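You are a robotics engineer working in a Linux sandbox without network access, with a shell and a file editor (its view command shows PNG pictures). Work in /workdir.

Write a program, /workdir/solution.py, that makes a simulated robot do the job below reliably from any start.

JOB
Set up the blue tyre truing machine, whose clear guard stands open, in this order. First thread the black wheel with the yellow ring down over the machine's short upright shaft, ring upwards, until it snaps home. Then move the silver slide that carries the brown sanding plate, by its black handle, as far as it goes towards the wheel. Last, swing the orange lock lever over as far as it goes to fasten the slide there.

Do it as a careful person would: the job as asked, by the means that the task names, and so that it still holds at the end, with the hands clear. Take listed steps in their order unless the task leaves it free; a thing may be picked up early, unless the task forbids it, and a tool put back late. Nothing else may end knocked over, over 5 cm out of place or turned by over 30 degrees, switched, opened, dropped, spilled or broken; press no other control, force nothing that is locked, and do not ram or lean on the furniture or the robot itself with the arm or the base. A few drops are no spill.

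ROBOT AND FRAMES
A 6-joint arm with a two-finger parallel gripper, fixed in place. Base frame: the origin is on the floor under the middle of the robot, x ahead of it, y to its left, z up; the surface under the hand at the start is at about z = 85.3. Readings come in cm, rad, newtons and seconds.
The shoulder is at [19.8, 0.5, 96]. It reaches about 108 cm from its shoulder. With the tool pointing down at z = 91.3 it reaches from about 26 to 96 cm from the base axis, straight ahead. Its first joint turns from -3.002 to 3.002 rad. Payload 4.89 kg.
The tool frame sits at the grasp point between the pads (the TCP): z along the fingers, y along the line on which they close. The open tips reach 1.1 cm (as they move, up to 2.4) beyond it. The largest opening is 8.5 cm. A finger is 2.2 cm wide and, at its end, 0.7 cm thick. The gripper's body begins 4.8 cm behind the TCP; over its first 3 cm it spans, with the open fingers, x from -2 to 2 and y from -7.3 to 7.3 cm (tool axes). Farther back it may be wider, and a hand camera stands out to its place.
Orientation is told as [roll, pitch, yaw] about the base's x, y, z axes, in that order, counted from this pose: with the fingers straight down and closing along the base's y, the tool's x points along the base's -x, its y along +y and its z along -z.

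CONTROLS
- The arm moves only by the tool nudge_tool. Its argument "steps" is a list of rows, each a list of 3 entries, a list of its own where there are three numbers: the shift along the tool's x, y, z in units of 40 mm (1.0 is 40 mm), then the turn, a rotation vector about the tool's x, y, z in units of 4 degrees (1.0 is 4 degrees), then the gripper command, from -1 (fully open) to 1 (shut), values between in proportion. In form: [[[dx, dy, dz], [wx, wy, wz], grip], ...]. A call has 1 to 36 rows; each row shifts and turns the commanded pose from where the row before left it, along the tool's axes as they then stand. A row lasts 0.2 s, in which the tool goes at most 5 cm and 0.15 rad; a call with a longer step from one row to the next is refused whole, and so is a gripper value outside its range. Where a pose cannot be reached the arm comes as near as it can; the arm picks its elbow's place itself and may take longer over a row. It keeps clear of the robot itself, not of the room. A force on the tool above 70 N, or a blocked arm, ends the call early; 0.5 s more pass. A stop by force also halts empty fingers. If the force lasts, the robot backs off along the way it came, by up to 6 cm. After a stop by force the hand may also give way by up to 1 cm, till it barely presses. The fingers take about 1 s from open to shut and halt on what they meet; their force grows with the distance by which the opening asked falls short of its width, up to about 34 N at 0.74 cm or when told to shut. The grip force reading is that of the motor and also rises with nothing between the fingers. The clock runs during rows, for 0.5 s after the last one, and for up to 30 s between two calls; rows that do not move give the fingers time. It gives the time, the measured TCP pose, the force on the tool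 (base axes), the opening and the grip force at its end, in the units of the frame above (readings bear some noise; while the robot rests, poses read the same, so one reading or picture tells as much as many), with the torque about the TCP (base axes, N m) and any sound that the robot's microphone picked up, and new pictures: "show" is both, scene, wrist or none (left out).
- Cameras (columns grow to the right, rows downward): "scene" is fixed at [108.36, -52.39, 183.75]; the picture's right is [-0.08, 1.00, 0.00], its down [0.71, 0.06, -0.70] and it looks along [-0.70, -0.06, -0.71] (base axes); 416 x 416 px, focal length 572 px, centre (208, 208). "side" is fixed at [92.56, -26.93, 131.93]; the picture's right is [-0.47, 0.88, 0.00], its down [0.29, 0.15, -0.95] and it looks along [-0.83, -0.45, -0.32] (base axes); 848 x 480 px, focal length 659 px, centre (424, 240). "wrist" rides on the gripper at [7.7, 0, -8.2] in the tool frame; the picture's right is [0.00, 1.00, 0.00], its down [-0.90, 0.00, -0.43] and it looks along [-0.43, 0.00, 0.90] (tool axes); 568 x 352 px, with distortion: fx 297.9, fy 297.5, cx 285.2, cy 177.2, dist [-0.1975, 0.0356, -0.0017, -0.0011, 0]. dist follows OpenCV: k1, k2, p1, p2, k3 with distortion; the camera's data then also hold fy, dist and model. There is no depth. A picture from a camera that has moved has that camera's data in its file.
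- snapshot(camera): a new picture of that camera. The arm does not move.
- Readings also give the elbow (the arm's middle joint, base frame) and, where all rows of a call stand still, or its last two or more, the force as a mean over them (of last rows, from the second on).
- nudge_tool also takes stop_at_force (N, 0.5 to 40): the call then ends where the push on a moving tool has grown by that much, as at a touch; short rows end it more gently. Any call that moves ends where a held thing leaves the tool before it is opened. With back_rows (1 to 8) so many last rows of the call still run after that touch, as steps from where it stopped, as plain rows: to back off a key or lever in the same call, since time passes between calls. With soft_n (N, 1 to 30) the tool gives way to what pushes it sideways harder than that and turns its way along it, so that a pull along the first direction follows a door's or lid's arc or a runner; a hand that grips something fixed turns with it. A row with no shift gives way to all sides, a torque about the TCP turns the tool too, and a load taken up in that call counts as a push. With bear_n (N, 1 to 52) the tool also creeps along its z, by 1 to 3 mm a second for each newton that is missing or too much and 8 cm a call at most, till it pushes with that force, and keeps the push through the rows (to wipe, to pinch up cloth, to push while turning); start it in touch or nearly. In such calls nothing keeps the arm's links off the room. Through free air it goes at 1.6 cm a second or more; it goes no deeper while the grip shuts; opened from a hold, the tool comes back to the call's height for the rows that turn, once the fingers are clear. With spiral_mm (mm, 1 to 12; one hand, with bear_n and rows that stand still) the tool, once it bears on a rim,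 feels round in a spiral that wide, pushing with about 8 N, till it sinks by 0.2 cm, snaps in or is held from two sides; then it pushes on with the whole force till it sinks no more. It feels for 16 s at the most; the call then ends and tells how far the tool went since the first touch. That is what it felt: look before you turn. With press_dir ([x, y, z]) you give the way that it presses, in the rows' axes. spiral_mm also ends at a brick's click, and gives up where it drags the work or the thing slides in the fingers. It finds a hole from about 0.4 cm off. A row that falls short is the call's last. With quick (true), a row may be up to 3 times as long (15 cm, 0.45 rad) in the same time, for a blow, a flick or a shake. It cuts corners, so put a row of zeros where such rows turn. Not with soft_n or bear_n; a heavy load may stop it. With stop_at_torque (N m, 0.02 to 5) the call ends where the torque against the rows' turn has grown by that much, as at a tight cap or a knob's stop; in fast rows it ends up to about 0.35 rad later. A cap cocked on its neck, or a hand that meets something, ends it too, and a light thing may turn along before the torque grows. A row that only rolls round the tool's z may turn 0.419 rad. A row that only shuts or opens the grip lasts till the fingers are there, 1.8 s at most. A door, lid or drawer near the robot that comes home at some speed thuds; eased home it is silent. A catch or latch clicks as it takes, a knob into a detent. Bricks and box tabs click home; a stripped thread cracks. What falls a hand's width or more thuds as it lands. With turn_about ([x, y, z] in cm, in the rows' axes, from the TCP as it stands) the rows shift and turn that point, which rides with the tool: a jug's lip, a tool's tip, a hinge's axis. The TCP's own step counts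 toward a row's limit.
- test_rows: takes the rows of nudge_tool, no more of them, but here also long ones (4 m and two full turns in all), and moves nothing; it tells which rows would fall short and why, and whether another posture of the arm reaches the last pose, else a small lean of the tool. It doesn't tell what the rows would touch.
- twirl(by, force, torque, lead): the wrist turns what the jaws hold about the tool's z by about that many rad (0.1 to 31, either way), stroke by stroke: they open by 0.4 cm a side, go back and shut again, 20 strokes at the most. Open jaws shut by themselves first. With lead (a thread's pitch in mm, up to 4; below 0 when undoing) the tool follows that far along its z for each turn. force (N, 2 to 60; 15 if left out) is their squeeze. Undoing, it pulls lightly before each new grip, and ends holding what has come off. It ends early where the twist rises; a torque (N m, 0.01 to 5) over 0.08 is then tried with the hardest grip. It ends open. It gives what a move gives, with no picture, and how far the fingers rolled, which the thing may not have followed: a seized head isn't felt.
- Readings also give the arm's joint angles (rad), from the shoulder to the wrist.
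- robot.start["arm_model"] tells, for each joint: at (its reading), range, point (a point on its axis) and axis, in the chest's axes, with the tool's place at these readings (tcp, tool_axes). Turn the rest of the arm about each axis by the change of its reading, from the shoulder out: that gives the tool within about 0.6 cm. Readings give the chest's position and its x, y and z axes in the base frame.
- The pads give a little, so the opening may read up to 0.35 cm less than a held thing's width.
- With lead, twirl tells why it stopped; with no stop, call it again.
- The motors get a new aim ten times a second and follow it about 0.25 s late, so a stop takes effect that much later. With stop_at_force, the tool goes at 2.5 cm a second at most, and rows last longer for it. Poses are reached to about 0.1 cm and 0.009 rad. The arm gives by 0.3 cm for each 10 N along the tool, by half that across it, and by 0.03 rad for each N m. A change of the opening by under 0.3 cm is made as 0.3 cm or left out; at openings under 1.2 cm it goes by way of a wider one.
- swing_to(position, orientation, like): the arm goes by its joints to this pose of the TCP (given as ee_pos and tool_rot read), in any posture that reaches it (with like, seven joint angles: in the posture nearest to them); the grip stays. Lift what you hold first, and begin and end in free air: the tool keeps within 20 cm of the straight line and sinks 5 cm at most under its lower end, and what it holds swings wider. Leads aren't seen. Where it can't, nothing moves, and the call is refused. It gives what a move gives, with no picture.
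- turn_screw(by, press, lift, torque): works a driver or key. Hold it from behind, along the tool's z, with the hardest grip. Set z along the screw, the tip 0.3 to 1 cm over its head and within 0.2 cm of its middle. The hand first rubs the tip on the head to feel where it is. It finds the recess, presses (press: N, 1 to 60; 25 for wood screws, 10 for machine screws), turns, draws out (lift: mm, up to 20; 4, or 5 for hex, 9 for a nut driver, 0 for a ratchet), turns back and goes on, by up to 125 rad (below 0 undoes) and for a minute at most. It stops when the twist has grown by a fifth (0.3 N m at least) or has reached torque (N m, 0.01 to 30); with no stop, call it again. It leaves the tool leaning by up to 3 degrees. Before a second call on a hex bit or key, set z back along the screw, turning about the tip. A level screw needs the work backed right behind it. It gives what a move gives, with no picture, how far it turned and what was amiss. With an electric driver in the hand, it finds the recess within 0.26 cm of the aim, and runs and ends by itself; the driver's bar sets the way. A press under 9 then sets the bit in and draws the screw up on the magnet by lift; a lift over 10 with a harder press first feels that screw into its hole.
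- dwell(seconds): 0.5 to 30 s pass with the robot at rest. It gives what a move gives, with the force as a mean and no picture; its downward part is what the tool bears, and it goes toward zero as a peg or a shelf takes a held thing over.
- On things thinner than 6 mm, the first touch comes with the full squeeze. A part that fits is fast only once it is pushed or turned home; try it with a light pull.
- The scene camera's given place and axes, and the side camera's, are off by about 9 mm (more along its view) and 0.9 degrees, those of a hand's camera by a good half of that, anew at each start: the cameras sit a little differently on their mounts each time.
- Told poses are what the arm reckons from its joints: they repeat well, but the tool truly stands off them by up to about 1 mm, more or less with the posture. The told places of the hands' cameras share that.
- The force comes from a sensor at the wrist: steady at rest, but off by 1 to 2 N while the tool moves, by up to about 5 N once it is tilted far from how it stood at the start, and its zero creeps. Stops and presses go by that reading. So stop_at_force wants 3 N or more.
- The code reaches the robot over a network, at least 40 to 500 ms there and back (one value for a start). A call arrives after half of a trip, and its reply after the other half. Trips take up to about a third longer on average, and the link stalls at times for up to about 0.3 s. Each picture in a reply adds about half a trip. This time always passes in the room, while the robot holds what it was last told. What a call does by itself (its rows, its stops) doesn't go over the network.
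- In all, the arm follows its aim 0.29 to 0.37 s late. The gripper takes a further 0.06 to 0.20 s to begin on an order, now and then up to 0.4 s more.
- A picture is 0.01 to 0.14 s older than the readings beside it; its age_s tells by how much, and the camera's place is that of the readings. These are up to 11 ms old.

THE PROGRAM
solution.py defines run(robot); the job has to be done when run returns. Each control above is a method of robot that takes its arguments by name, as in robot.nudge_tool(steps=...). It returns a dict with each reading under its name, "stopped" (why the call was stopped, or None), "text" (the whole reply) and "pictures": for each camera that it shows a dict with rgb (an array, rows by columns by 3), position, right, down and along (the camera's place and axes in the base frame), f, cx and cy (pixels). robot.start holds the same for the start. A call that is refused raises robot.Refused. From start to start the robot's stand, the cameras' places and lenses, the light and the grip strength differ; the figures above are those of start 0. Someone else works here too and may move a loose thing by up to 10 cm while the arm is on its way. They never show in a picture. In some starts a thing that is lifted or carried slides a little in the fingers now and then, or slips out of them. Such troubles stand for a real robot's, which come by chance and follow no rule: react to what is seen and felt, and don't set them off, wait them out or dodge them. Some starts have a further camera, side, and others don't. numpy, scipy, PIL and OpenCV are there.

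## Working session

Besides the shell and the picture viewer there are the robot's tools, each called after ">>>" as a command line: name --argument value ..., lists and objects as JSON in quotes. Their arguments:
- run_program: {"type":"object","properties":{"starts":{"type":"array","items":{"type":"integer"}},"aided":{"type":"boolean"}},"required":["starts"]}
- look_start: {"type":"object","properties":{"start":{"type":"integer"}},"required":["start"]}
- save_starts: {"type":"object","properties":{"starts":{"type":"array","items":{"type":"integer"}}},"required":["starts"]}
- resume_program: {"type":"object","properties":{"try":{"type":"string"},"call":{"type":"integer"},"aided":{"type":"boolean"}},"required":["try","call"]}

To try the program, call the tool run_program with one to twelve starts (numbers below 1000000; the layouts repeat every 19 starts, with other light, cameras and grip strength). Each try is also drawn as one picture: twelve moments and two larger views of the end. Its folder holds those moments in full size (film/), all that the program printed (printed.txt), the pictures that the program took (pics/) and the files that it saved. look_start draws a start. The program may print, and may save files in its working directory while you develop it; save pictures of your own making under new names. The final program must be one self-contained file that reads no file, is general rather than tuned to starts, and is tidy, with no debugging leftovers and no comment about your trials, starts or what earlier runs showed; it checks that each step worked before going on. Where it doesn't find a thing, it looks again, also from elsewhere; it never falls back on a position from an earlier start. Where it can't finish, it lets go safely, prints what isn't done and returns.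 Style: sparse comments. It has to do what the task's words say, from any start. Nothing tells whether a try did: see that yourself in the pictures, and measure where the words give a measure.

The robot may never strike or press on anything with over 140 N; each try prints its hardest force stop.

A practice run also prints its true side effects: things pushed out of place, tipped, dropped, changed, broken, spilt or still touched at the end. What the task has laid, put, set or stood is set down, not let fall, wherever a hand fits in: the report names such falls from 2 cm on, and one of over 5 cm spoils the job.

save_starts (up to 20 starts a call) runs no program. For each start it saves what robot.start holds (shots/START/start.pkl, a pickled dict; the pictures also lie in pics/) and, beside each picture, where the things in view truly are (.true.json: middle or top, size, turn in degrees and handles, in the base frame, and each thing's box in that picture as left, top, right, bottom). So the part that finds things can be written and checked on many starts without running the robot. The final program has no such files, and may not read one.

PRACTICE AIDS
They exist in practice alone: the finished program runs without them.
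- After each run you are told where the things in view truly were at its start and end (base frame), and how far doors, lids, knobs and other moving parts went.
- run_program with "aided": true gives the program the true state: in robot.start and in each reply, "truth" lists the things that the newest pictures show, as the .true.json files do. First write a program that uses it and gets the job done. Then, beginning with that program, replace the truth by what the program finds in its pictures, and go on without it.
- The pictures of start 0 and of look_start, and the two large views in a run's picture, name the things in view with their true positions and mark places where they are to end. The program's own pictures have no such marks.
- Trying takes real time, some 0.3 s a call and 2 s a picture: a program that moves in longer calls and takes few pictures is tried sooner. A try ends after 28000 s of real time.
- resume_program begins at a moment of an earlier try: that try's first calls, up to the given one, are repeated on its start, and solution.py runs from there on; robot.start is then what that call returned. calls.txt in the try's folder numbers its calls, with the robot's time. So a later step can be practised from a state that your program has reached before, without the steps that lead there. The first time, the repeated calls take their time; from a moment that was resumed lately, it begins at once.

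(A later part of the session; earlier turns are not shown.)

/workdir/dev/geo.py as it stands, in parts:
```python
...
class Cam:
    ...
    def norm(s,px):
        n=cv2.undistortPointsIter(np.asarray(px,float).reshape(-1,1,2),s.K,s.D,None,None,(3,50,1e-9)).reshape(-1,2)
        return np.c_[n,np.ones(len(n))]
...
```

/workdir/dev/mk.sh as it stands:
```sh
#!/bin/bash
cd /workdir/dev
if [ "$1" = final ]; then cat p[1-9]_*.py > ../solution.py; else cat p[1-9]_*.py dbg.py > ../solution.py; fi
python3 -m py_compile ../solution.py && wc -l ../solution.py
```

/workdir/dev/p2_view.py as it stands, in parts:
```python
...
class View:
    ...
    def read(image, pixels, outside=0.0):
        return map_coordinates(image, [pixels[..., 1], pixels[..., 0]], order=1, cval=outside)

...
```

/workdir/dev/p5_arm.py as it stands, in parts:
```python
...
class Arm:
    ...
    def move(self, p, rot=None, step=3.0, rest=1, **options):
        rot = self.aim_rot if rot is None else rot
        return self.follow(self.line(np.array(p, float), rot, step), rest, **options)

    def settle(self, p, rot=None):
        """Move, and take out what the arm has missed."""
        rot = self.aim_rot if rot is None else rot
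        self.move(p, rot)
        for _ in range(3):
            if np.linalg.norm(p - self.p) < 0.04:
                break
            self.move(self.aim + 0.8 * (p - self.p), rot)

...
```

View /workdir/runs/015_start1/film.png

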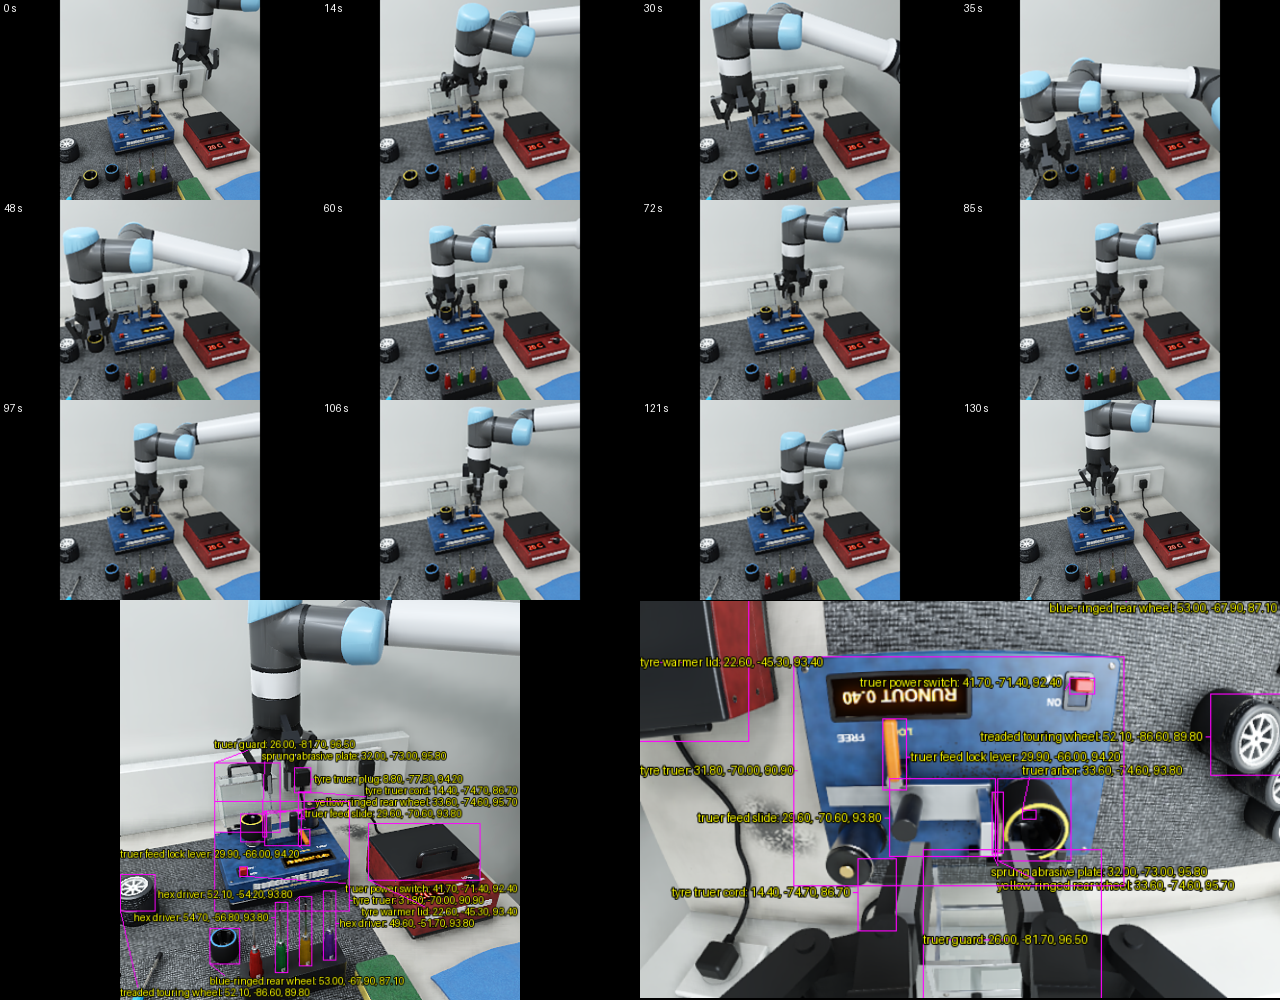

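```bash
cd /workdir/dev; python3 - <<'E'
s=open('p5_arm.py').read()
s=s.replace('''        for _ in range(3):
            if np.linalg.norm(p - self.p) < 0.04:
                break
            self.move(self.aim + 0.8 * (p - self.p), rot)''','''        for _ in range(2):
            if np.abs(p - self.p).max() < 0.07:
                break
            self.move(self.aim + 0.7 * (p - self.p), rot)''')
open('p5_arm.py','w').write(s)
E
./mk.sh
cat > rep.py <<'E'
import sys,glob,re,ast
for run in sorted(glob.glob(f'/workdir/runs/{sys.argv[1]}_start*'),key=lambda r:int(r.split('start')[-1])):
    try: L=open(run+'/log.txt').read().splitlines()
    except Exception: print(run,'no log'); continue
    ev=[]
    for l in L:
        m=re.search(r'#(\d+) ',l)
        if 'heard' in l: ev.append('#'+m.group(1)+re.search(r"heard: [^']*",l).group(0)[6:])
        if 'spiral_mm' in l: ev.append('spiral')
    ws=[re.search(r'top (\[.*?\])',l).group(1) for l in L if '> pick' in l]
    print(run.split('/')[-1],'picks',ws,'held',sum('> held_wheel' in l for l in L),ev)
E
```

```text
767 ../solution.py
```

>>> run_program --starts '[2,3,4,5,6,7,8,9,10,11,12,13]' --aided true

```text
start 2: the program ran to its end; ended at 121 s after 72 calls; force stops 0; side effects: none; picture: runs/016_start2/film.png
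truly, at the start (base frame, cm): truer arbor middle [30.1, -71.1, 93.8], turned to 0.0 degrees (shut 0.0, open 360.0); truer feed slide middle [24.2, -65.2, 93.8], slid to 0.0 (shut 0.0, open 2.6); truer feed lock lever middle [24.9, -62.2, 94.2], turned to 0.0 degrees (shut 0.0, open 70.0); tyre warmer lid middle [19.0, -41.8, 93.4], turned to -0.0 degrees (shut 0.0, open 105.0); warmer heat dial middle [22.9, -32.0, 92.5], turned to 0.0 degrees (shut 0.0, open 140.0); tyre warmer middle [21.2, -39.6, 88.9], turned 135.0 degrees; sprung abrasive plate middle [26.7, -67.7, 95.8], slid to -0.0 (shut 0.0, open 0.3); tyre warmer plug middle [-6.1, -62.7, 94.2], turned 135.0 degrees; tyre warmer cord middle [2.7, -54.7, 86.1]; tyre truer plug middle [5.2, -74.0, 94.2], turned 135.0 degrees; tyre truer middle [28.3, -66.5, 90.9], turned 135.0 degrees; truer guard middle [22.5, -78.2, 96.5], turned to 105.0 degrees (shut 0.0, open 105.0); truer power switch middle [38.2, -67.9, 92.4], slid to 0.0 (shut 0.0, open 1.0)
truly, at the end (base frame, cm): truer arbor middle [30.1, -71.1, 93.8], turned to 0.6 degrees (shut 0.0, open 360.0); truer feed slide middle [26.0, -67.1, 93.8], slid to 2.59 (shut 0.0, open 2.6); truer feed lock lever middle [26.4, -62.5, 94.2], turned to 70.0 degrees (shut 0.0, open 70.0); sprung abrasive plate middle [28.5, -69.5, 95.8], slid to 0.07 (shut 0.0, open 0.3); yellow-ringed rear wheel middle [30.1, -71.1, 95.7], turned 146.0 degrees; truer power switch middle [38.2, -67.9, 92.4], slid to 0.0 (shut 0.0, open 1.0); truer guard middle [22.5, -78.2, 96.5], turned to 105.0 degrees (shut 0.0, open 105.0); tyre truer middle [28.3, -66.5, 90.9], turned 135.0 degrees; tyre truer plug middle [5.2, -74.0, 94.2], turned 135.0 degrees; tyre truer cord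 middle [10.8, -71.1, 86.7]; blue-ringed rear wheel middle [49.5, -64.3, 87.1], turned -175.0 degrees; tyre warmer lid middle [19.0, -41.8, 93.4], turned to -0.0 degrees (shut 0.0, open 105.0); hex driver middle [46.0, -48.2, 93.8], turned 135.0 degrees; hex driver middle [48.6, -50.7, 93.8], turned 135.0 degrees; hex driver middle [51.1, -53.2, 93.8], turned 135.0 degrees; treaded touring wheel middle [48.5, -83.1, 89.8], turned -162.0 degrees
truly, parts that move: truer arbor turns from 0 (shut) to 360 (open) degrees: 0 at the start, 0 to 0.6 on the way, 0.6 at the end; truer feed slide slides from 0 (shut) to 26 (open) mm: 0 at the start, 0 to 26 on the way, 25.9 at the end; truer feed lock lever turns from 0 (shut) to 70 (open) degrees: 0 at the start, 0 to 70 on the way, 70 at the end; tyre warmer lid turns from 0 (shut) to 105 (open) degrees: -0 at the start, -0 to -0 on the way, -0 at the end; warmer heat dial turns from 0 (shut) to 140 (open) degrees: 0 at the start, 0 to 0 on the way, 0 at the end; sprung abrasive plate slides from 0 (shut) to 3 (open) mm: -0 at the start, -0 to 0.8 on the way, 0.7 at the end; truer guard turns from 0 (shut) to 105 (open) degrees: 105 at the start, 105 to 105 on the way, 105 at the end; truer power switch slides from 0 (shut) to 10 (open) mm: 0 at the start, 0 to 0 on the way, 0 at the end

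start 3: the program ran to its end; ended at 112 s after 65 calls; force stops 0; side effects: none; picture: runs/016_start3/film.png
truly, at the start (base frame, cm): truer arbor middle [26.5, -74.6, 93.8], turned to 0.0 degrees (shut 0.0, open 360.0); truer feed slide middle [20.7, -68.8, 93.8], slid to 0.0 (shut 0.0, open 2.6); truer feed lock lever middle [21.3, -65.7, 94.2], turned to 0.0 degrees (shut 0.0, open 70.0); warmer heat dial middle [19.4, -35.5, 92.5], turned to 0.0 degrees (shut 0.0, open 140.0); tyre warmer lid middle [15.5, -45.3, 93.4], turned to -0.0 degrees (shut 0.0, open 105.0); tyre warmer middle [17.7, -43.1, 88.9], turned 135.0 degrees; hex driver middle [42.5, -51.7, 93.8], turned 135.0 degrees; sponge middle [42.4, -42.4, 86.9]; microfibre cloth middle [34.7, -23.7, 85.3], its own corners [[49.0, -22.6, 85.3], [34.0, -9.7, 85.3], [21.1, -24.7, 85.6], [36.0, -37.5, 85.3]], 100% lying open; sprung abrasive plate middle [23.1, -71.2, 95.8], slid to -0.0 (shut 0.0, open 0.3); hex driver middle [45.0, -54.2, 93.8], turned 135.0 degrees; tyre truer middle [24.7, -70.0, 90.9], turned 135.0 degrees; hex driver middle [47.6, -56.8, 93.8], turned 135.0 degrees; driver stand middle [46.3, -55.5, 87.6], turned 135.0 degrees; tyre warmer cord middle [-0.8, -58.3, 86.1]; truer power switch middle [34.6, -71.4, 92.4], slid to 0.0 (shut 0.0, open 1.0)
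truly, at the end (base frame, cm): truer arbor middle [26.5, -74.6, 93.8], turned to 0.1 degrees (shut 0.0, open 360.0); truer feed slide middle [22.5, -70.6, 93.8], slid to 2.6 (shut 0.0, open 2.6); truer feed lock lever middle [22.8, -66.0, 94.2], turned to 70.0 degrees (shut 0.0, open 70.0); sprung abrasive plate middle [24.9, -73.0, 95.8], slid to 0.06 (shut 0.0, open 0.3); yellow-ringed rear wheel middle [26.5, -74.6, 95.7], turned 150.0 degrees; truer power switch middle [34.6, -71.4, 92.4], slid to 0.0 (shut 0.0, open 1.0); truer guard middle [19.0, -81.7, 96.5], turned to 105.0 degrees (shut 0.0, open 105.0); tyre truer middle [24.7, -70.0, 90.9], turned 135.0 degrees; tyre truer plug middle [1.7, -77.5, 94.2], turned 135.0 degrees; tyre truer cord middle [7.3, -74.7, 86.7]; blue-ringed rear wheel middle [46.0, -67.9, 87.1], turned -175.0 degrees; tyre warmer lid middle [15.5, -45.3, 93.4], turned to -0.0 degrees (shut 0.0, open 105.0); hex driver middle [42.5, -51.7, 93.8], turned 135.0 degrees; hex driver middle [45.0, -54.2, 93.8], turned 135.0 degrees; hex driver middle [47.6, -56.8, 93.8], turned 135.0 degrees; treaded touring wheel middle [45.0, -86.6, 89.8], turned -162.0 degrees
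truly, parts that move: truer arbor turns from 0 (shut) to 360 (open) degrees: 0 at the start, 0 to 0.1 on the way, 0.1 at the end; truer feed slide slides from 0 (shut) to 26 (open) mm: 0 at the start, 0 to 26 on the way, 26 at the end; truer feed lock lever turns from 0 (shut) to 70 (open) degrees: 0 at the start, 0 to 70 on the way, 70 at the end; warmer heat dial turns from 0 (shut) to 140 (open) degrees: 0 at the start, 0 to 0 on the way, 0 at the end; tyre warmer lid turns from 0 (shut) to 105 (open) degrees: -0 at the start, -0 to -0 on the way, -0 at the end; sprung abrasive plate slides from 0 (shut) to 3 (open) mm: -0 at the start, -0 to 0.6 on the way, 0.6 at the end; truer power switch slides from 0 (shut) to 10 (open) mm: 0 at the start, 0 to 0 on the way, 0 at the end; truer guard turns from 0 (shut) to 105 (open) degrees: 105 at the start, 105 to 105 on the way, 105 at the end

start 4: the program ran to its end; ended at 113 s after 67 calls; force stops 0; side effects: none; picture: runs/016_start4/film.png
truly, at the start (base frame, cm): truer arbor middle [33.6, -74.6, 93.8], turned to 0.0 degrees (shut 0.0, open 360.0); truer feed slide middle [27.7, -68.8, 93.8], slid to 0.0 (shut 0.0, open 2.6); truer feed lock lever middle [28.4, -65.7, 94.2], turned to 0.0 degrees (shut 0.0, open 70.0); warmer heat dial middle [26.4, -35.5, 92.5], turned to 0.0 degrees (shut 0.0, open 140.0); tyre warmer lid middle [22.6, -45.3, 93.4], turned to -0.0 degrees (shut 0.0, open 105.0); tyre warmer middle [24.7, -43.1, 88.9], turned 135.0 degrees; microfibre cloth middle [41.7, -23.7, 85.3], its own corners [[56.1, -22.6, 85.3], [41.1, -9.7, 85.3], [28.1, -24.7, 85.6], [43.1, -37.5, 85.3]], 100% lying open; sponge middle [49.5, -42.4, 86.9]; hex driver middle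 [49.6, -51.7, 93.8], turned 135.0 degrees; sprung abrasive plate middle [30.2, -71.2, 95.8], slid to -0.0 (shut 0.0, open 0.3); tyre warmer cord middle [6.3, -58.3, 86.1]; hex driver middle [52.1, -54.2, 93.8], turned 135.0 degrees; tyre truer middle [31.8, -70.0, 90.9], turned 135.0 degrees; tyre warmer plug middle [-2.6, -66.2, 94.2], turned 135.0 degrees
truly, at the end (base frame, cm): truer arbor middle [33.6, -74.6, 93.8], turned to 0.5 degrees (shut 0.0, open 360.0); truer feed slide middle [29.6, -70.6, 93.8], slid to 2.59 (shut 0.0, open 2.6); truer feed lock lever middle [29.9, -66.0, 94.2], turned to 70.0 degrees (shut 0.0, open 70.0); sprung abrasive plate middle [32.0, -73.0, 95.8], slid to 0.07 (shut 0.0, open 0.3); yellow-ringed rear wheel middle [33.6, -74.6, 95.7], turned 146.0 degrees; truer power switch middle [41.7, -71.4, 92.4], slid to 0.0 (shut 0.0, open 1.0); truer guard middle [26.0, -81.7, 96.5], turned to 105.0 degrees (shut 0.0, open 105.0); tyre truer middle [31.8, -70.0, 90.9], turned 135.0 degrees; tyre truer plug middle [8.8, -77.5, 94.2], turned 135.0 degrees; tyre truer cord middle [14.3, -74.7, 86.7]; blue-ringed rear wheel middle [53.0, -67.9, 87.1], turned -175.0 degrees; tyre warmer lid middle [22.6, -45.3, 93.4], turned to -0.0 degrees (shut 0.0, open 105.0); hex driver middle [49.6, -51.7, 93.8], turned 135.0 degrees; hex driver middle [52.1, -54.2, 93.8], turned 135.0 degrees; hex driver middle [54.7, -56.8, 93.8], turned 135.0 degrees; treaded touring wheel middle [52.1, -86.6, 89.8], turned -162.0 degrees
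truly, parts that move: truer arbor turns from 0 (shut) to 360 (open) degrees: 0 at the start, 0 to 0.5 on the way, 0.5 at the end; truer feed slide slides from 0 (shut) to 26 (open) mm: 0 at the start, 0 to 26 on the way, 25.9 at the end; truer feed lock lever turns from 0 (shut) to 70 (open) degrees: 0 at the start, 0 to 70 on the way, 70 at the end; warmer heat dial turns from 0 (shut) to 140 (open) degrees: 0 at the start, 0 to 0 on the way, 0 at the end; tyre warmer lid turns from 0 (shut) to 105 (open) degrees: -0 at the start, -0 to -0 on the way, -0 at the end; sprung abrasive plate slides from 0 (shut) to 3 (open) mm: -0 at the start, -0 to 0.8 on the way, 0.7 at the end; truer guard turns from 0 (shut) to 105 (open) degrees: 105 at the start, 105 to 105 on the way, 105 at the end; truer power switch slides from 0 (shut) to 10 (open) mm: 0 at the start, 0 to 0 on the way, 0 at the end

start 5: the program ran to its end; ended at 124 s after 71 calls; force stops 0; side effects: none; picture: runs/016_start5/film.png
truly, at the start (base frame, cm): truer arbor middle [30.1, -71.1, 93.8], turned to 0.0 degrees (shut 0.0, open 360.0); truer feed slide middle [24.2, -65.2, 93.8], slid to 0.0 (shut 0.0, open 2.6); truer feed lock lever middle [24.9, -62.2, 94.2], turned to 0.0 degrees (shut 0.0, open 70.0); tyre warmer plug middle [-6.1, -62.7, 94.2], turned 135.0 degrees; tyre truer plug middle [5.2, -74.0, 94.2], turned 135.0 degrees; tyre warmer cord middle [2.7, -54.7, 86.1]; tyre warmer lid middle [19.0, -41.8, 93.4], turned to -0.0 degrees (shut 0.0, open 105.0); tyre truer cord middle [10.8, -71.1, 86.7]; sprung abrasive plate middle [26.7, -67.7, 95.8], slid to -0.0 (shut 0.0, open 0.3); truer guard middle [22.5, -78.2, 96.5], turned to 105.0 degrees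 (shut 0.0, open 105.0); tyre warmer middle [21.2, -39.6, 88.9], turned 135.0 degrees; warmer heat dial middle [22.9, -32.0, 92.5], turned to 0.0 degrees (shut 0.0, open 140.0); tyre truer middle [28.3, -66.5, 90.9], turned 135.0 degrees
truly, at the end (base frame, cm): truer arbor middle [30.1, -71.1, 93.8], turned to 0.6 degrees (shut 0.0, open 360.0); truer feed slide middle [26.0, -67.1, 93.8], slid to 2.59 (shut 0.0, open 2.6); truer feed lock lever middle [26.4, -62.5, 94.2], turned to 70.0 degrees (shut 0.0, open 70.0); sprung abrasive plate middle [28.5, -69.5, 95.8], slid to 0.07 (shut 0.0, open 0.3); yellow-ringed rear wheel middle [30.1, -71.1, 95.7], turned 146.0 degrees; truer power switch middle [38.2, -67.9, 92.4], slid to 0.0 (shut 0.0, open 1.0); truer guard middle [22.5, -78.2, 96.5], turned to 105.0 degrees (shut 0.0, open 105.0); tyre truer middle [28.3, -66.5, 90.9], turned 135.0 degrees; tyre truer plug middle [5.2, -74.0, 94.2], turned 135.0 degrees; tyre truer cord middle [10.8, -71.1, 86.7]; blue-ringed rear wheel middle [49.5, -64.3, 87.1], turned -175.0 degrees; tyre warmer lid middle [19.0, -41.8, 93.4], turned to -0.0 degrees (shut 0.0, open 105.0); hex driver middle [46.0, -48.2, 93.8], turned 135.0 degrees; hex driver middle [48.6, -50.7, 93.8], turned 135.0 degrees; hex driver middle [51.1, -53.2, 93.8], turned 135.0 degrees; treaded touring wheel middle [48.5, -83.1, 89.8], turned -162.0 degrees
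truly, parts that move: truer arbor turns from 0 (shut) to 360 (open) degrees: 0 at the start, 0 to 0.6 on the way, 0.6 at the end; truer feed slide slides from 0 (shut) to 26 (open) mm: 0 at the start, 0 to 26 on the way, 25.9 at the end; truer feed lock lever turns from 0 (shut) to 70 (open) degrees: 0 at the start, 0 to 70 on the way, 70 at the end; tyre warmer lid turns from 0 (shut) to 105 (open) degrees: -0 at the start, -0 to -0 on the way, -0 at the end; sprung abrasive plate slides from 0 (shut) to 3 (open) mm: -0 at the start, -0 to 0.8 on the way, 0.7 at the end; truer guard turns from 0 (shut) to 105 (open) degrees: 105 at the start, 105 to 105 on the way, 105 at the end; warmer heat dial turns from 0 (shut) to 140 (open) degrees: 0 at the start, 0 to 0 on the way, 0 at the end; truer power switch slides from 0 (shut) to 10 (open) mm: 0 at the start, 0 to 0 on the way, 0 at the end

start 6: the program ran to its end; ended at 129 s after 70 calls; force stops 0; side effects: none; picture: runs/016_start6/film.png
truly, at the start (base frame, cm): truer arbor middle [26.5, -74.6, 93.8], turned to 0.0 degrees (shut 0.0, open 360.0); truer feed slide middle [20.7, -68.8, 93.8], slid to 0.0 (shut 0.0, open 2.6); truer feed lock lever middle [21.3, -65.7, 94.2], turned to 0.0 degrees (shut 0.0, open 70.0); tyre warmer lid middle [15.5, -45.3, 93.4], turned to -0.0 degrees (shut 0.0, open 105.0); warmer heat dial middle [19.4, -35.5, 92.5], turned to 0.0 degrees (shut 0.0, open 140.0); tyre warmer middle [17.7, -43.1, 88.9], turned 135.0 degrees; sprung abrasive plate middle [23.1, -71.2, 95.8], slid to -0.0 (shut 0.0, open 0.3); tyre warmer cord middle [-0.8, -58.3, 86.1]; tyre warmer plug middle [-9.6, -66.2, 94.2], turned 135.0 degrees; tyre truer plug middle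 [1.7, -77.5, 94.2], turned 135.0 degrees; tyre truer middle [24.7, -70.0, 90.9], turned 135.0 degrees; hex driver middle [42.5, -51.7, 93.8], turned 135.0 degrees; truer guard middle [19.0, -81.7, 96.5], turned to 105.0 degrees (shut 0.0, open 105.0)
truly, at the end (base frame, cm): truer arbor middle [26.5, -74.6, 93.8], turned to 0.7 degrees (shut 0.0, open 360.0); truer feed slide middle [22.5, -70.6, 93.8], slid to 2.59 (shut 0.0, open 2.6); truer feed lock lever middle [22.8, -66.0, 94.2], turned to 70.0 degrees (shut 0.0, open 70.0); sprung abrasive plate middle [24.9, -73.0, 95.8], slid to 0.06 (shut 0.0, open 0.3); yellow-ringed rear wheel middle [26.5, -74.6, 95.7], turned 149.0 degrees; truer power switch middle [34.7, -71.4, 92.4], slid to 0.0 (shut 0.0, open 1.0); truer guard middle [19.0, -81.7, 96.5], turned to 105.0 degrees (shut 0.0, open 105.0); tyre truer middle [24.8, -70.0, 90.9], turned 135.0 degrees; tyre truer plug middle [1.7, -77.5, 94.2], turned 135.0 degrees; tyre truer cord middle [7.3, -74.7, 86.7]; blue-ringed rear wheel middle [46.0, -67.9, 87.1], turned -175.0 degrees; tyre warmer lid middle [15.5, -45.3, 93.4], turned to -0.0 degrees (shut 0.0, open 105.0); hex driver middle [42.5, -51.7, 93.8], turned 135.0 degrees; hex driver middle [45.0, -54.2, 93.8], turned 135.0 degrees; hex driver middle [47.6, -56.8, 93.8], turned 135.0 degrees; treaded touring wheel middle [45.0, -86.6, 89.8], turned -162.0 degrees
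truly, parts that move: truer arbor turns from 0 (shut) to 360 (open) degrees: 0 at the start, 0 to 0.7 on the way, 0.7 at the end; truer feed slide slides from 0 (shut) to 26 (open) mm: 0 at the start, 0 to 26 on the way, 25.9 at the end; truer feed lock lever turns from 0 (shut) to 70 (open) degrees: 0 at the start, 0 to 70 on the way, 70 at the end; tyre warmer lid turns from 0 (shut) to 105 (open) degrees: -0 at the start, -0 to -0 on the way, -0 at the end; warmer heat dial turns from 0 (shut) to 140 (open) degrees: 0 at the start, 0 to 0 on the way, 0 at the end; sprung abrasive plate slides from 0 (shut) to 3 (open) mm: -0 at the start, -0 to 0.7 on the way, 0.6 at the end; truer guard turns from 0 (shut) to 105 (open) degrees: 105 at the start, 105 to 105 on the way, 105 at the end; truer power switch slides from 0 (shut) to 10 (open) mm: 0 at the start, 0 to 0 on the way, 0 at the end

start 7: the program ran to its end; ended at 112 s after 68 calls; force stops 0; side effects: none; picture: runs/016_start7/film.png
truly, at the start (base frame, cm): truer arbor middle [33.6, -74.6, 93.8], turned to 0.0 degrees (shut 0.0, open 360.0); truer feed slide middle [27.7, -68.8, 93.8], slid to 0.0 (shut 0.0, open 2.6); truer feed lock lever middle [28.4, -65.7, 94.2], turned to 0.0 degrees (shut 0.0, open 70.0); tyre warmer lid middle [22.6, -45.3, 93.4], turned to -0.0 degrees (shut 0.0, open 105.0); warmer heat dial middle [26.4, -35.5, 92.5], turned to 0.0 degrees (shut 0.0, open 140.0); tyre warmer middle [24.7, -43.1, 88.9], turned 135.0 degrees; tyre warmer cord middle [6.3, -58.3, 86.1]; tyre warmer plug middle [-2.6, -66.2, 94.2], turned 135.0 degrees; sprung abrasive plate middle [30.2, -71.2, 95.8], slid to -0.0 (shut 0.0, open 0.3); tyre truer plug middle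 [8.8, -77.5, 94.2], turned 135.0 degrees; tyre truer middle [31.8, -70.0, 90.9], turned 135.0 degrees; tyre truer cord middle [14.3, -74.7, 86.7]; truer guard middle [26.0, -81.7, 96.5], turned to 105.0 degrees (shut 0.0, open 105.0); truer power switch middle [41.7, -71.4, 92.4], slid to 0.0 (shut 0.0, open 1.0); hex driver middle [49.6, -51.7, 93.8], turned 135.0 degrees; sponge middle [49.5, -42.4, 86.9]
truly, at the end (base frame, cm): truer arbor middle [33.6, -74.6, 93.8], turned to 0.5 degrees (shut 0.0, open 360.0); truer feed slide middle [29.6, -70.6, 93.8], slid to 2.59 (shut 0.0, open 2.6); truer feed lock lever middle [29.9, -66.0, 94.2], turned to 70.0 degrees (shut 0.0, open 70.0); sprung abrasive plate middle [32.0, -73.0, 95.8], slid to 0.07 (shut 0.0, open 0.3); yellow-ringed rear wheel middle [33.6, -74.6, 95.7], turned 146.0 degrees; truer power switch middle [41.7, -71.4, 92.4], slid to 0.0 (shut 0.0, open 1.0); truer guard middle [26.0, -81.7, 96.5], turned to 105.0 degrees (shut 0.0, open 105.0); tyre truer middle [31.8, -70.0, 90.9], turned 135.0 degrees; tyre truer plug middle [8.8, -77.5, 94.2], turned 135.0 degrees; tyre truer cord middle [14.3, -74.7, 86.7]; blue-ringed rear wheel middle [53.0, -67.9, 87.1], turned -175.0 degrees; tyre warmer lid middle [22.6, -45.3, 93.4], turned to -0.0 degrees (shut 0.0, open 105.0); hex driver middle [49.6, -51.7, 93.8], turned 135.0 degrees; hex driver middle [52.1, -54.2, 93.8], turned 135.0 degrees; hex driver middle [54.7, -56.8, 93.8], turned 135.0 degrees; treaded touring wheel middle [52.1, -86.6, 89.8], turned -162.0 degrees
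truly, parts that move: truer arbor turns from 0 (shut) to 360 (open) degrees: 0 at the start, 0 to 0.5 on the way, 0.5 at the end; truer feed slide slides from 0 (shut) to 26 (open) mm: 0 at the start, 0 to 26 on the way, 25.9 at the end; truer feed lock lever turns from 0 (shut) to 70 (open) degrees: 0 at the start, 0 to 70 on the way, 70 at the end; tyre warmer lid turns from 0 (shut) to 105 (open) degrees: -0 at the start, -0 to -0 on the way, -0 at the end; warmer heat dial turns from 0 (shut) to 140 (open) degrees: 0 at the start, 0 to 0 on the way, 0 at the end; sprung abrasive plate slides from 0 (shut) to 3 (open) mm: -0 at the start, -0 to 0.8 on the way, 0.7 at the end; truer guard turns from 0 (shut) to 105 (open) degrees: 105 at the start, 105 to 105 on the way, 105 at the end; truer power switch slides from 0 (shut) to 10 (open) mm: 0 at the start, 0 to 0 on the way, 0 at the end

start 8: the program ran to its end; ended at 109 s after 69 calls; force stops 0; side effects: none; picture: runs/016_start8/film.png
truly, at the start (base frame, cm): truer arbor middle [30.1, -71.1, 93.8], turned to 0.0 degrees (shut 0.0, open 360.0); truer feed slide middle [24.2, -65.2, 93.8], slid to 0.0 (shut 0.0, open 2.6); truer feed lock lever middle [24.9, -62.2, 94.2], turned to 0.0 degrees (shut 0.0, open 70.0); tyre warmer lid middle [19.0, -41.8, 93.4], turned to -0.0 degrees (shut 0.0, open 105.0); warmer heat dial middle [22.9, -32.0, 92.5], turned to 0.0 degrees (shut 0.0, open 140.0); sprung abrasive plate middle [26.7, -67.7, 95.8], slid to -0.0 (shut 0.0, open 0.3); tyre warmer middle [21.2, -39.6, 88.9], turned 135.0 degrees; hex driver middle [46.0, -48.2, 93.8], turned 135.0 degrees; tyre truer middle [28.3, -66.5, 90.9], turned 135.0 degrees; truer power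 switch middle [38.2, -67.9, 92.4], slid to 0.0 (shut 0.0, open 1.0); hex driver middle [48.6, -50.7, 93.8], turned 135.0 degrees; sponge middle [46.0, -38.9, 86.9]; truer guard middle [22.5, -78.2, 96.5], turned to 105.0 degrees (shut 0.0, open 105.0); hex driver middle [51.1, -53.2, 93.8], turned 135.0 degrees; tyre warmer cord middle [2.7, -54.7, 86.1]; driver stand middle [49.9, -52.0, 87.6], turned 135.0 degrees
truly, at the end (base frame, cm): truer arbor middle [30.1, -71.1, 93.8], turned to 0.6 degrees (shut 0.0, open 360.0); truer feed slide middle [26.0, -67.1, 93.8], slid to 2.6 (shut 0.0, open 2.6); truer feed lock lever middle [26.4, -62.5, 94.2], turned to 70.0 degrees (shut 0.0, open 70.0); sprung abrasive plate middle [28.5, -69.5, 95.8], slid to 0.06 (shut 0.0, open 0.3); yellow-ringed rear wheel middle [30.1, -71.1, 95.7], turned 149.0 degrees; truer power switch middle [38.2, -67.9, 92.4], slid to 0.0 (shut 0.0, open 1.0); truer guard middle [22.5, -78.2, 96.5], turned to 105.0 degrees (shut 0.0, open 105.0); tyre truer middle [28.3, -66.5, 90.9], turned 135.0 degrees; tyre truer plug middle [5.2, -74.0, 94.2], turned 135.0 degrees; tyre truer cord middle [10.8, -71.1, 86.7]; blue-ringed rear wheel middle [49.5, -64.3, 87.1], turned -175.0 degrees; tyre warmer lid middle [19.0, -41.8, 93.4], turned to -0.0 degrees (shut 0.0, open 105.0); hex driver middle [46.0, -48.2, 93.8], turned 135.0 degrees; hex driver middle [48.6, -50.7, 93.8], turned 135.0 degrees; hex driver middle [51.1, -53.2, 93.8], turned 135.0 degrees; treaded touring wheel middle [48.5, -83.1, 89.8], turned -162.0 degrees
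truly, parts that move: truer arbor turns from 0 (shut) to 360 (open) degrees: 0 at the start, 0 to 0.6 on the way, 0.6 at the end; truer feed slide slides from 0 (shut) to 26 (open) mm: 0 at the start, 0 to 26 on the way, 26 at the end; truer feed lock lever turns from 0 (shut) to 70 (open) degrees: 0 at the start, 0 to 70 on the way, 70 at the end; tyre warmer lid turns from 0 (shut) to 105 (open) degrees: -0 at the start, -0 to -0 on the way, -0 at the end; warmer heat dial turns from 0 (shut) to 140 (open) degrees: 0 at the start, 0 to 0 on the way, 0 at the end; sprung abrasive plate slides from 0 (shut) to 3 (open) mm: -0 at the start, -0 to 0.7 on the way, 0.6 at the end; truer power switch slides from 0 (shut) to 10 (open) mm: 0 at the start, 0 to 0 on the way, 0 at the end; truer guard turns from 0 (shut) to 105 (open) degrees: 105 at the start, 105 to 105 on the way, 105 at the end

start 9: the program ran to its end; ended at 136 s after 72 calls; force stops 0; side effects: none; picture: runs/016_start9/film.png
truly, at the start (base frame, cm): truer arbor middle [26.5, -74.6, 93.8], turned to 0.0 degrees (shut 0.0, open 360.0); truer feed slide middle [20.7, -68.8, 93.8], slid to 0.0 (shut 0.0, open 2.6); truer feed lock lever middle [21.3, -65.7, 94.2], turned to 0.0 degrees (shut 0.0, open 70.0); dusting brush middle [57.9, -42.0, 85.8], turned -155.0 degrees; sponge middle [42.4, -42.4, 86.9]; microfibre cloth middle [34.7, -23.7, 85.3], its own corners [[49.0, -22.6, 85.3], [34.0, -9.7, 85.3], [21.1, -24.7, 85.6], [36.0, -37.5, 85.3]], 100% lying open; hex driver middle [42.5, -51.7, 93.8], turned 135.0 degrees; hex driver middle [45.0, -54.2, 93.8], turned 135.0 degrees; hex driver middle [47.6, -56.8, 93.8], turned 135.0 degrees; driver stand middle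 [46.3, -55.5, 87.6], turned 135.0 degrees; hex driver middle [50.1, -59.3, 93.8], turned 135.0 degrees; spur gear middle [66.2, -53.5, 85.9], turned 135.0 degrees; warmer heat dial middle [19.4, -35.5, 92.5], turned to 0.0 degrees (shut 0.0, open 140.0)
truly, at the end (base frame, cm): truer arbor middle [26.5, -74.6, 93.8], turned to 0.7 degrees (shut 0.0, open 360.0); truer feed slide middle [22.5, -70.6, 93.8], slid to 2.59 (shut 0.0, open 2.6); truer feed lock lever middle [22.8, -66.0, 94.2], turned to 70.0 degrees (shut 0.0, open 70.0); sprung abrasive plate middle [24.9, -73.0, 95.8], slid to 0.07 (shut 0.0, open 0.3); yellow-ringed rear wheel middle [26.5, -74.6, 95.7], turned 146.0 degrees; truer power switch middle [34.7, -71.4, 92.4], slid to 0.0 (shut 0.0, open 1.0); truer guard middle [19.0, -81.7, 96.5], turned to 105.0 degrees (shut 0.0, open 105.0); tyre truer middle [24.8, -70.0, 90.9], turned 135.0 degrees; tyre truer plug middle [1.7, -77.5, 94.2], turned 135.0 degrees; tyre truer cord middle [7.3, -74.7, 86.7]; blue-ringed rear wheel middle [46.0, -67.9, 87.1], turned -175.0 degrees; tyre warmer lid middle [15.5, -45.3, 93.4], turned to -0.0 degrees (shut 0.0, open 105.0); hex driver middle [42.5, -51.7, 93.8], turned 135.0 degrees; hex driver middle [45.0, -54.2, 93.8], turned 135.0 degrees; hex driver middle [47.6, -56.8, 93.8], turned 135.0 degrees; treaded touring wheel middle [45.0, -86.6, 89.8], turned -162.0 degrees
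truly, parts that move: truer arbor turns from 0 (shut) to 360 (open) degrees: 0 at the start, 0 to 0.7 on the way, 0.7 at the end; truer feed slide slides from 0 (shut) to 26 (open) mm: 0 at the start, 0 to 26 on the way, 25.9 at the end; truer feed lock lever turns from 0 (shut) to 70 (open) degrees: 0 at the start, 0 to 70 on the way, 70 at the end; warmer heat dial turns from 0 (shut) to 140 (open) degrees: 0 at the start, 0 to 0 on the way, 0 at the end; sprung abrasive plate slides from 0 (shut) to 3 (open) mm: -0 at the start, -0 to 0.8 on the way, 0.7 at the end; truer power switch slides from 0 (shut) to 10 (open) mm: 0 at the start, 0 to 0 on the way, 0 at the end; truer guard turns from 0 (shut) to 105 (open) degrees: 105 at the start, 105 to 105 on the way, 105 at the end; tyre warmer lid turns from 0 (shut) to 105 (open) degrees: -0 at the start, -0 to -0 on the way, -0 at the end

start 10: the program ran to its end; ended at 128 s after 70 calls; force stops 0; side effects: none; picture: runs/016_start10/film.png
truly, at the start (base frame, cm): truer arbor middle [33.6, -74.6, 93.8], turned to 0.0 degrees (shut 0.0, open 360.0); truer feed slide middle [27.7, -68.8, 93.8], slid to 0.0 (shut 0.0, open 2.6); truer feed lock lever middle [28.4, -65.7, 94.2], turned to 0.0 degrees (shut 0.0, open 70.0); tyre warmer lid middle [22.6, -45.3, 93.4], turned to -0.0 degrees (shut 0.0, open 105.0); warmer heat dial middle [26.4, -35.5, 92.5], turned to 0.0 degrees (shut 0.0, open 140.0); tyre warmer middle [24.7, -43.1, 88.9], turned 135.0 degrees; hex driver middle [49.6, -51.7, 93.8], turned 135.0 degrees; sprung abrasive plate middle [30.2, -71.2, 95.8], slid to -0.0 (shut 0.0, open 0.3); hex driver middle [52.1, -54.2, 93.8], turned 135.0 degrees; sponge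 middle [49.5, -42.4, 86.9]; truer power switch middle [41.7, -71.4, 92.4], slid to 0.0 (shut 0.0, open 1.0); hex driver middle [54.7, -56.8, 93.8], turned 135.0 degrees; tyre truer middle [31.8, -70.0, 90.9], turned 135.0 degrees; driver stand middle [53.4, -55.5, 87.6], turned 135.0 degrees; hex driver middle [57.2, -59.3, 93.8], turned 135.0 degrees; microfibre cloth middle [41.7, -23.7, 85.3], its own corners [[56.1, -22.6, 85.3], [41.1, -9.7, 85.3], [28.1, -24.7, 85.6], [43.1, -37.5, 85.3]], 100% lying open
truly, at the end (base frame, cm): truer arbor middle [33.6, -74.6, 93.8], turned to 0.6 degrees (shut 0.0, open 360.0); truer feed slide middle [29.6, -70.6, 93.8], slid to 2.59 (shut 0.0, open 2.6); truer feed lock lever middle [29.9, -66.0, 94.2], turned to 70.0 degrees (shut 0.0, open 70.0); sprung abrasive plate middle [32.0, -73.0, 95.8], slid to 0.06 (shut 0.0, open 0.3); yellow-ringed rear wheel middle [33.6, -74.6, 95.7], turned 150.0 degrees; truer power switch middle [41.7, -71.4, 92.4], slid to 0.0 (shut 0.0, open 1.0); truer guard middle [26.0, -81.7, 96.5], turned to 105.0 degrees (shut 0.0, open 105.0); tyre truer middle [31.8, -70.0, 90.9], turned 135.0 degrees; tyre truer plug middle [8.8, -77.5, 94.2], turned 135.0 degrees; tyre truer cord middle [14.3, -74.7, 86.7]; blue-ringed rear wheel middle [53.0, -67.9, 87.1], turned -175.0 degrees; tyre warmer lid middle [22.6, -45.3, 93.4], turned to -0.0 degrees (shut 0.0, open 105.0); hex driver middle [49.6, -51.7, 93.8], turned 135.0 degrees; hex driver middle [52.1, -54.2, 93.8], turned 135.0 degrees; hex driver middle [54.7, -56.8, 93.8], turned 135.0 degrees; treaded touring wheel middle [52.1, -86.6, 89.8], turned -162.0 degrees
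truly, parts that move: truer arbor turns from 0 (shut) to 360 (open) degrees: 0 at the start, -0.1 to 0.6 on the way, 0.6 at the end; truer feed slide slides from 0 (shut) to 26 (open) mm: 0 at the start, 0 to 26 on the way, 25.9 at the end; truer feed lock lever turns from 0 (shut) to 70 (open) degrees: 0 at the start, 0 to 70 on the way, 70 at the end; tyre warmer lid turns from 0 (shut) to 105 (open) degrees: -0 at the start, -0 to -0 on the way, -0 at the end; warmer heat dial turns from 0 (shut) to 140 (open) degrees: 0 at the start, 0 to 0 on the way, 0 at the end; sprung abrasive plate slides from 0 (shut) to 3 (open) mm: -0 at the start, -0 to 0.6 on the way, 0.6 at the end; truer power switch slides from 0 (shut) to 10 (open) mm: 0 at the start, 0 to 0 on the way, 0 at the end; truer guard turns from 0 (shut) to 105 (open) degrees: 105 at the start, 105 to 105 on the way, 105 at the end

start 11: the program ran to its end; ended at 142 s after 65 calls; force stops 0; side effects: none; picture: runs/016_start11/film.png
truly, at the start (base frame, cm): truer arbor middle [30.1, -71.1, 93.8], turned to 0.0 degrees (shut 0.0, open 360.0); truer feed slide middle [24.2, -65.2, 93.8], slid to 0.0 (shut 0.0, open 2.6); truer feed lock lever middle [24.9, -62.2, 94.2], turned to 0.0 degrees (shut 0.0, open 70.0); tyre warmer lid middle [19.0, -41.8, 93.4], turned to -0.0 degrees (shut 0.0, open 105.0); sprung abrasive plate middle [26.7, -67.7, 95.8], slid to -0.0 (shut 0.0, open 0.3); tyre warmer plug middle [-6.1, -62.7, 94.2], turned 135.0 degrees; tyre truer plug middle [5.2, -74.0, 94.2], turned 135.0 degrees; tyre warmer cord middle [2.7, -54.7, 86.1]; warmer heat dial middle [22.9, -32.0, 92.5], turned to 0.0 degrees (shut 0.0, open 140.0); tyre warmer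 middle [21.2, -39.6, 88.9], turned 135.0 degrees; truer guard middle [22.5, -78.2, 96.5], turned to 105.0 degrees (shut 0.0, open 105.0); tyre truer middle [28.3, -66.5, 90.9], turned 135.0 degrees; tyre truer cord middle [10.8, -71.1, 86.7]; truer power switch middle [38.2, -67.9, 92.4], slid to 0.0 (shut 0.0, open 1.0); hex driver middle [46.0, -48.2, 93.8], turned 135.0 degrees; hex driver middle [48.6, -50.7, 93.8], turned 135.0 degrees
truly, at the end (base frame, cm): truer arbor middle [30.1, -71.1, 93.8], turned to 0.6 degrees (shut 0.0, open 360.0); truer feed slide middle [26.0, -67.1, 93.8], slid to 2.59 (shut 0.0, open 2.6); truer feed lock lever middle [26.4, -62.5, 94.2], turned to 70.0 degrees (shut 0.0, open 70.0); sprung abrasive plate middle [28.5, -69.5, 95.8], slid to 0.07 (shut 0.0, open 0.3); yellow-ringed rear wheel middle [30.1, -71.1, 95.7], turned 146.0 degrees; truer power switch middle [38.2, -67.9, 92.4], slid to 0.0 (shut 0.0, open 1.0); truer guard middle [22.5, -78.2, 96.5], turned to 105.0 degrees (shut 0.0, open 105.0); tyre truer middle [28.3, -66.5, 90.9], turned 135.0 degrees; tyre truer plug middle [5.2, -74.0, 94.2], turned 135.0 degrees; tyre truer cord middle [10.8, -71.1, 86.7]; blue-ringed rear wheel middle [49.5, -64.3, 87.1], turned -175.0 degrees; tyre warmer lid middle [19.0, -41.8, 93.4], turned to -0.0 degrees (shut 0.0, open 105.0); hex driver middle [46.0, -48.2, 93.8], turned 135.0 degrees; hex driver middle [48.6, -50.7, 93.8], turned 135.0 degrees; hex driver middle [51.1, -53.2, 93.8], turned 135.0 degrees; treaded touring wheel middle [48.5, -83.1, 89.8], turned -162.0 degrees
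truly, parts that move: truer arbor turns from 0 (shut) to 360 (open) degrees: 0 at the start, 0 to 0.6 on the way, 0.6 at the end; truer feed slide slides from 0 (shut) to 26 (open) mm: 0 at the start, 0 to 26 on the way, 25.9 at the end; truer feed lock lever turns from 0 (shut) to 70 (open) degrees: 0 at the start, 0 to 70 on the way, 70 at the end; tyre warmer lid turns from 0 (shut) to 105 (open) degrees: -0 at the start, -0 to -0 on the way, -0 at the end; sprung abrasive plate slides from 0 (shut) to 3 (open) mm: -0 at the start, -0 to 0.8 on the way, 0.7 at the end; warmer heat dial turns from 0 (shut) to 140 (open) degrees: 0 at the start, 0 to 0 on the way, 0 at the end; truer guard turns from 0 (shut) to 105 (open) degrees: 105 at the start, 105 to 105 on the way, 105 at the end; truer power switch slides from 0 (shut) to 10 (open) mm: 0 at the start, 0 to 0 on the way, 0 at the end

start 12: the program ran to its end; ended at 114 s after 68 calls; force stops 0; side effects: none; picture: runs/016_start12/film.png
truly, at the start (base frame, cm): truer arbor middle [26.5, -74.6, 93.8], turned to 0.0 degrees (shut 0.0, open 360.0); truer feed slide middle [20.7, -68.8, 93.8], slid to 0.0 (shut 0.0, open 2.6); truer feed lock lever middle [21.3, -65.7, 94.2], turned to 0.0 degrees (shut 0.0, open 70.0); tyre warmer lid middle [15.5, -45.3, 93.4], turned to -0.0 degrees (shut 0.0, open 105.0); sprung abrasive plate middle [23.1, -71.2, 95.8], slid to -0.0 (shut 0.0, open 0.3); tyre warmer plug middle [-9.6, -66.2, 94.2], turned 135.0 degrees; tyre warmer cord middle [-0.8, -58.3, 86.1]; tyre warmer middle [17.7, -43.1, 88.9], turned 135.0 degrees; tyre truer plug middle [1.7, -77.5, 94.2], turned 135.0 degrees; warmer heat dial middle [19.4, -35.5, 92.5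], turned to 0.0 degrees (shut 0.0, open 140.0); tyre truer middle [24.7, -70.0, 90.9], turned 135.0 degrees; truer guard middle [19.0, -81.7, 96.5], turned to 105.0 degrees (shut 0.0, open 105.0); tyre truer cord middle [7.3, -74.7, 86.7]; truer power switch middle [34.6, -71.4, 92.4], slid to 0.0 (shut 0.0, open 1.0); hex driver middle [42.5, -51.7, 93.8], turned 135.0 degrees; hex driver middle [45.0, -54.2, 93.8], turned 135.0 degrees
truly, at the end (base frame, cm): truer arbor middle [26.5, -74.6, 93.8], turned to 3.4 degrees (shut 0.0, open 360.0); truer feed slide middle [22.5, -70.6, 93.8], slid to 2.59 (shut 0.0, open 2.6); truer feed lock lever middle [22.8, -66.0, 94.2], turned to 70.0 degrees (shut 0.0, open 70.0); sprung abrasive plate middle [24.9, -73.0, 95.8], slid to 0.06 (shut 0.0, open 0.3); yellow-ringed rear wheel middle [26.5, -74.6, 95.7], turned 148.0 degrees; truer power switch middle [34.7, -71.4, 92.4], slid to 0.0 (shut 0.0, open 1.0); truer guard middle [19.0, -81.7, 96.5], turned to 105.0 degrees (shut 0.0, open 105.0); tyre truer middle [24.8, -70.0, 90.9], turned 135.0 degrees; tyre truer plug middle [1.7, -77.5, 94.2], turned 135.0 degrees; tyre truer cord middle [7.3, -74.7, 86.7]; blue-ringed rear wheel middle [46.0, -67.9, 87.1], turned -175.0 degrees; tyre warmer lid middle [15.5, -45.3, 93.4], turned to -0.0 degrees (shut 0.0, open 105.0); hex driver middle [42.5, -51.7, 93.8], turned 135.0 degrees; hex driver middle [45.0, -54.2, 93.8], turned 135.0 degrees; hex driver middle [47.6, -56.8, 93.8], turned 135.0 degrees; treaded touring wheel middle [45.0, -86.6, 89.8], turned -162.0 degrees
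truly, parts that move: truer arbor turns from 0 (shut) to 360 (open) degrees: 0 at the start, 0 to 3.4 on the way, 3.4 at the end; truer feed slide slides from 0 (shut) to 26 (open) mm: 0 at the start, 0 to 26 on the way, 25.9 at the end; truer feed lock lever turns from 0 (shut) to 70 (open) degrees: 0 at the start, 0 to 70 on the way, 70 at the end; tyre warmer lid turns from 0 (shut) to 105 (open) degrees: -0 at the start, -0 to -0 on the way, -0 at the end; sprung abrasive plate slides from 0 (shut) to 3 (open) mm: -0 at the start, -0 to 0.7 on the way, 0.6 at the end; warmer heat dial turns from 0 (shut) to 140 (open) degrees: 0 at the start, 0 to 0 on the way, 0 at the end; truer guard turns from 0 (shut) to 105 (open) degrees: 105 at the start, 105 to 105 on the way, 105 at the end; truer power switch slides from 0 (shut) to 10 (open) mm: 0 at the start, 0 to 0 on the way, 0 at the end

start 13: the program ran to its end; ended at 114 s after 68 calls; force stops 0; side effects: none; picture: runs/016_start13/film.png
truly, at the start (base frame, cm): truer arbor middle [33.6, -74.6, 93.8], turned to 0.0 degrees (shut 0.0, open 360.0); truer feed slide middle [27.7, -68.8, 93.8], slid to 0.0 (shut 0.0, open 2.6); truer feed lock lever middle [28.4, -65.7, 94.2], turned to 0.0 degrees (shut 0.0, open 70.0); tyre warmer plug middle [-2.6, -66.2, 94.2], turned 135.0 degrees; tyre warmer lid middle [22.6, -45.3, 93.4], turned to -0.0 degrees (shut 0.0, open 105.0); tyre warmer cord middle [6.3, -58.3, 86.1]; warmer heat dial middle [26.4, -35.5, 92.5], turned to 0.0 degrees (shut 0.0, open 140.0); tyre warmer middle [24.7, -43.1, 88.9], turned 135.0 degrees; tyre truer plug middle [8.8, -77.5, 94.2], turned 135.0 degrees; sprung abrasive plate middle [30.2,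 -71.2, 95.8], slid to -0.0 (shut 0.0, open 0.3); tyre truer cord middle [14.3, -74.7, 86.7]
truly, at the end (base frame, cm): truer arbor middle [33.6, -74.6, 93.8], turned to 0.8 degrees (shut 0.0, open 360.0); truer feed slide middle [29.6, -70.6, 93.8], slid to 2.59 (shut 0.0, open 2.6); truer feed lock lever middle [29.9, -66.0, 94.2], turned to 70.0 degrees (shut 0.0, open 70.0); sprung abrasive plate middle [32.0, -73.0, 95.8], slid to 0.07 (shut 0.0, open 0.3); yellow-ringed rear wheel middle [33.6, -74.6, 95.7], turned 146.0 degrees; truer power switch middle [41.7, -71.4, 92.4], slid to 0.0 (shut 0.0, open 1.0); truer guard middle [26.0, -81.7, 96.5], turned to 105.0 degrees (shut 0.0, open 105.0); tyre truer middle [31.8, -70.0, 90.9], turned 135.0 degrees; tyre truer plug middle [8.8, -77.5, 94.2], turned 135.0 degrees; tyre truer cord middle [14.3, -74.7, 86.7]; blue-ringed rear wheel middle [53.0, -67.9, 87.1], turned -175.0 degrees; tyre warmer lid middle [22.6, -45.3, 93.4], turned to -0.0 degrees (shut 0.0, open 105.0); hex driver middle [49.6, -51.7, 93.8], turned 135.0 degrees; hex driver middle [52.1, -54.2, 93.8], turned 135.0 degrees; hex driver middle [54.7, -56.8, 93.8], turned 135.0 degrees; treaded touring wheel middle [52.1, -86.6, 89.8], turned -162.0 degrees
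truly, parts that move: truer arbor turns from 0 (shut) to 360 (open) degrees: 0 at the start, 0 to 0.8 on the way, 0.8 at the end; truer feed slide slides from 0 (shut) to 26 (open) mm: 0 at the start, 0 to 26 on the way, 25.9 at the end; truer feed lock lever turns from 0 (shut) to 70 (open) degrees: 0 at the start, 0 to 70 on the way, 70 at the end; tyre warmer lid turns from 0 (shut) to 105 (open) degrees: -0 at the start, -0 to -0 on the way, -0 at the end; warmer heat dial turns from 0 (shut) to 140 (open) degrees: 0 at the start, 0 to 0 on the way, 0 at the end; sprung abrasive plate slides from 0 (shut) to 3 (open) mm: -0 at the start, -0 to 0.8 on the way, 0.7 at the end; truer power switch slides from 0 (shut) to 10 (open) mm: 0 at the start, 0 to 0 on the way, 0 at the end; truer guard turns from 0 (shut) to 105 (open) degrees: 105 at the start, 105 to 105 on the way, 105 at the end
```

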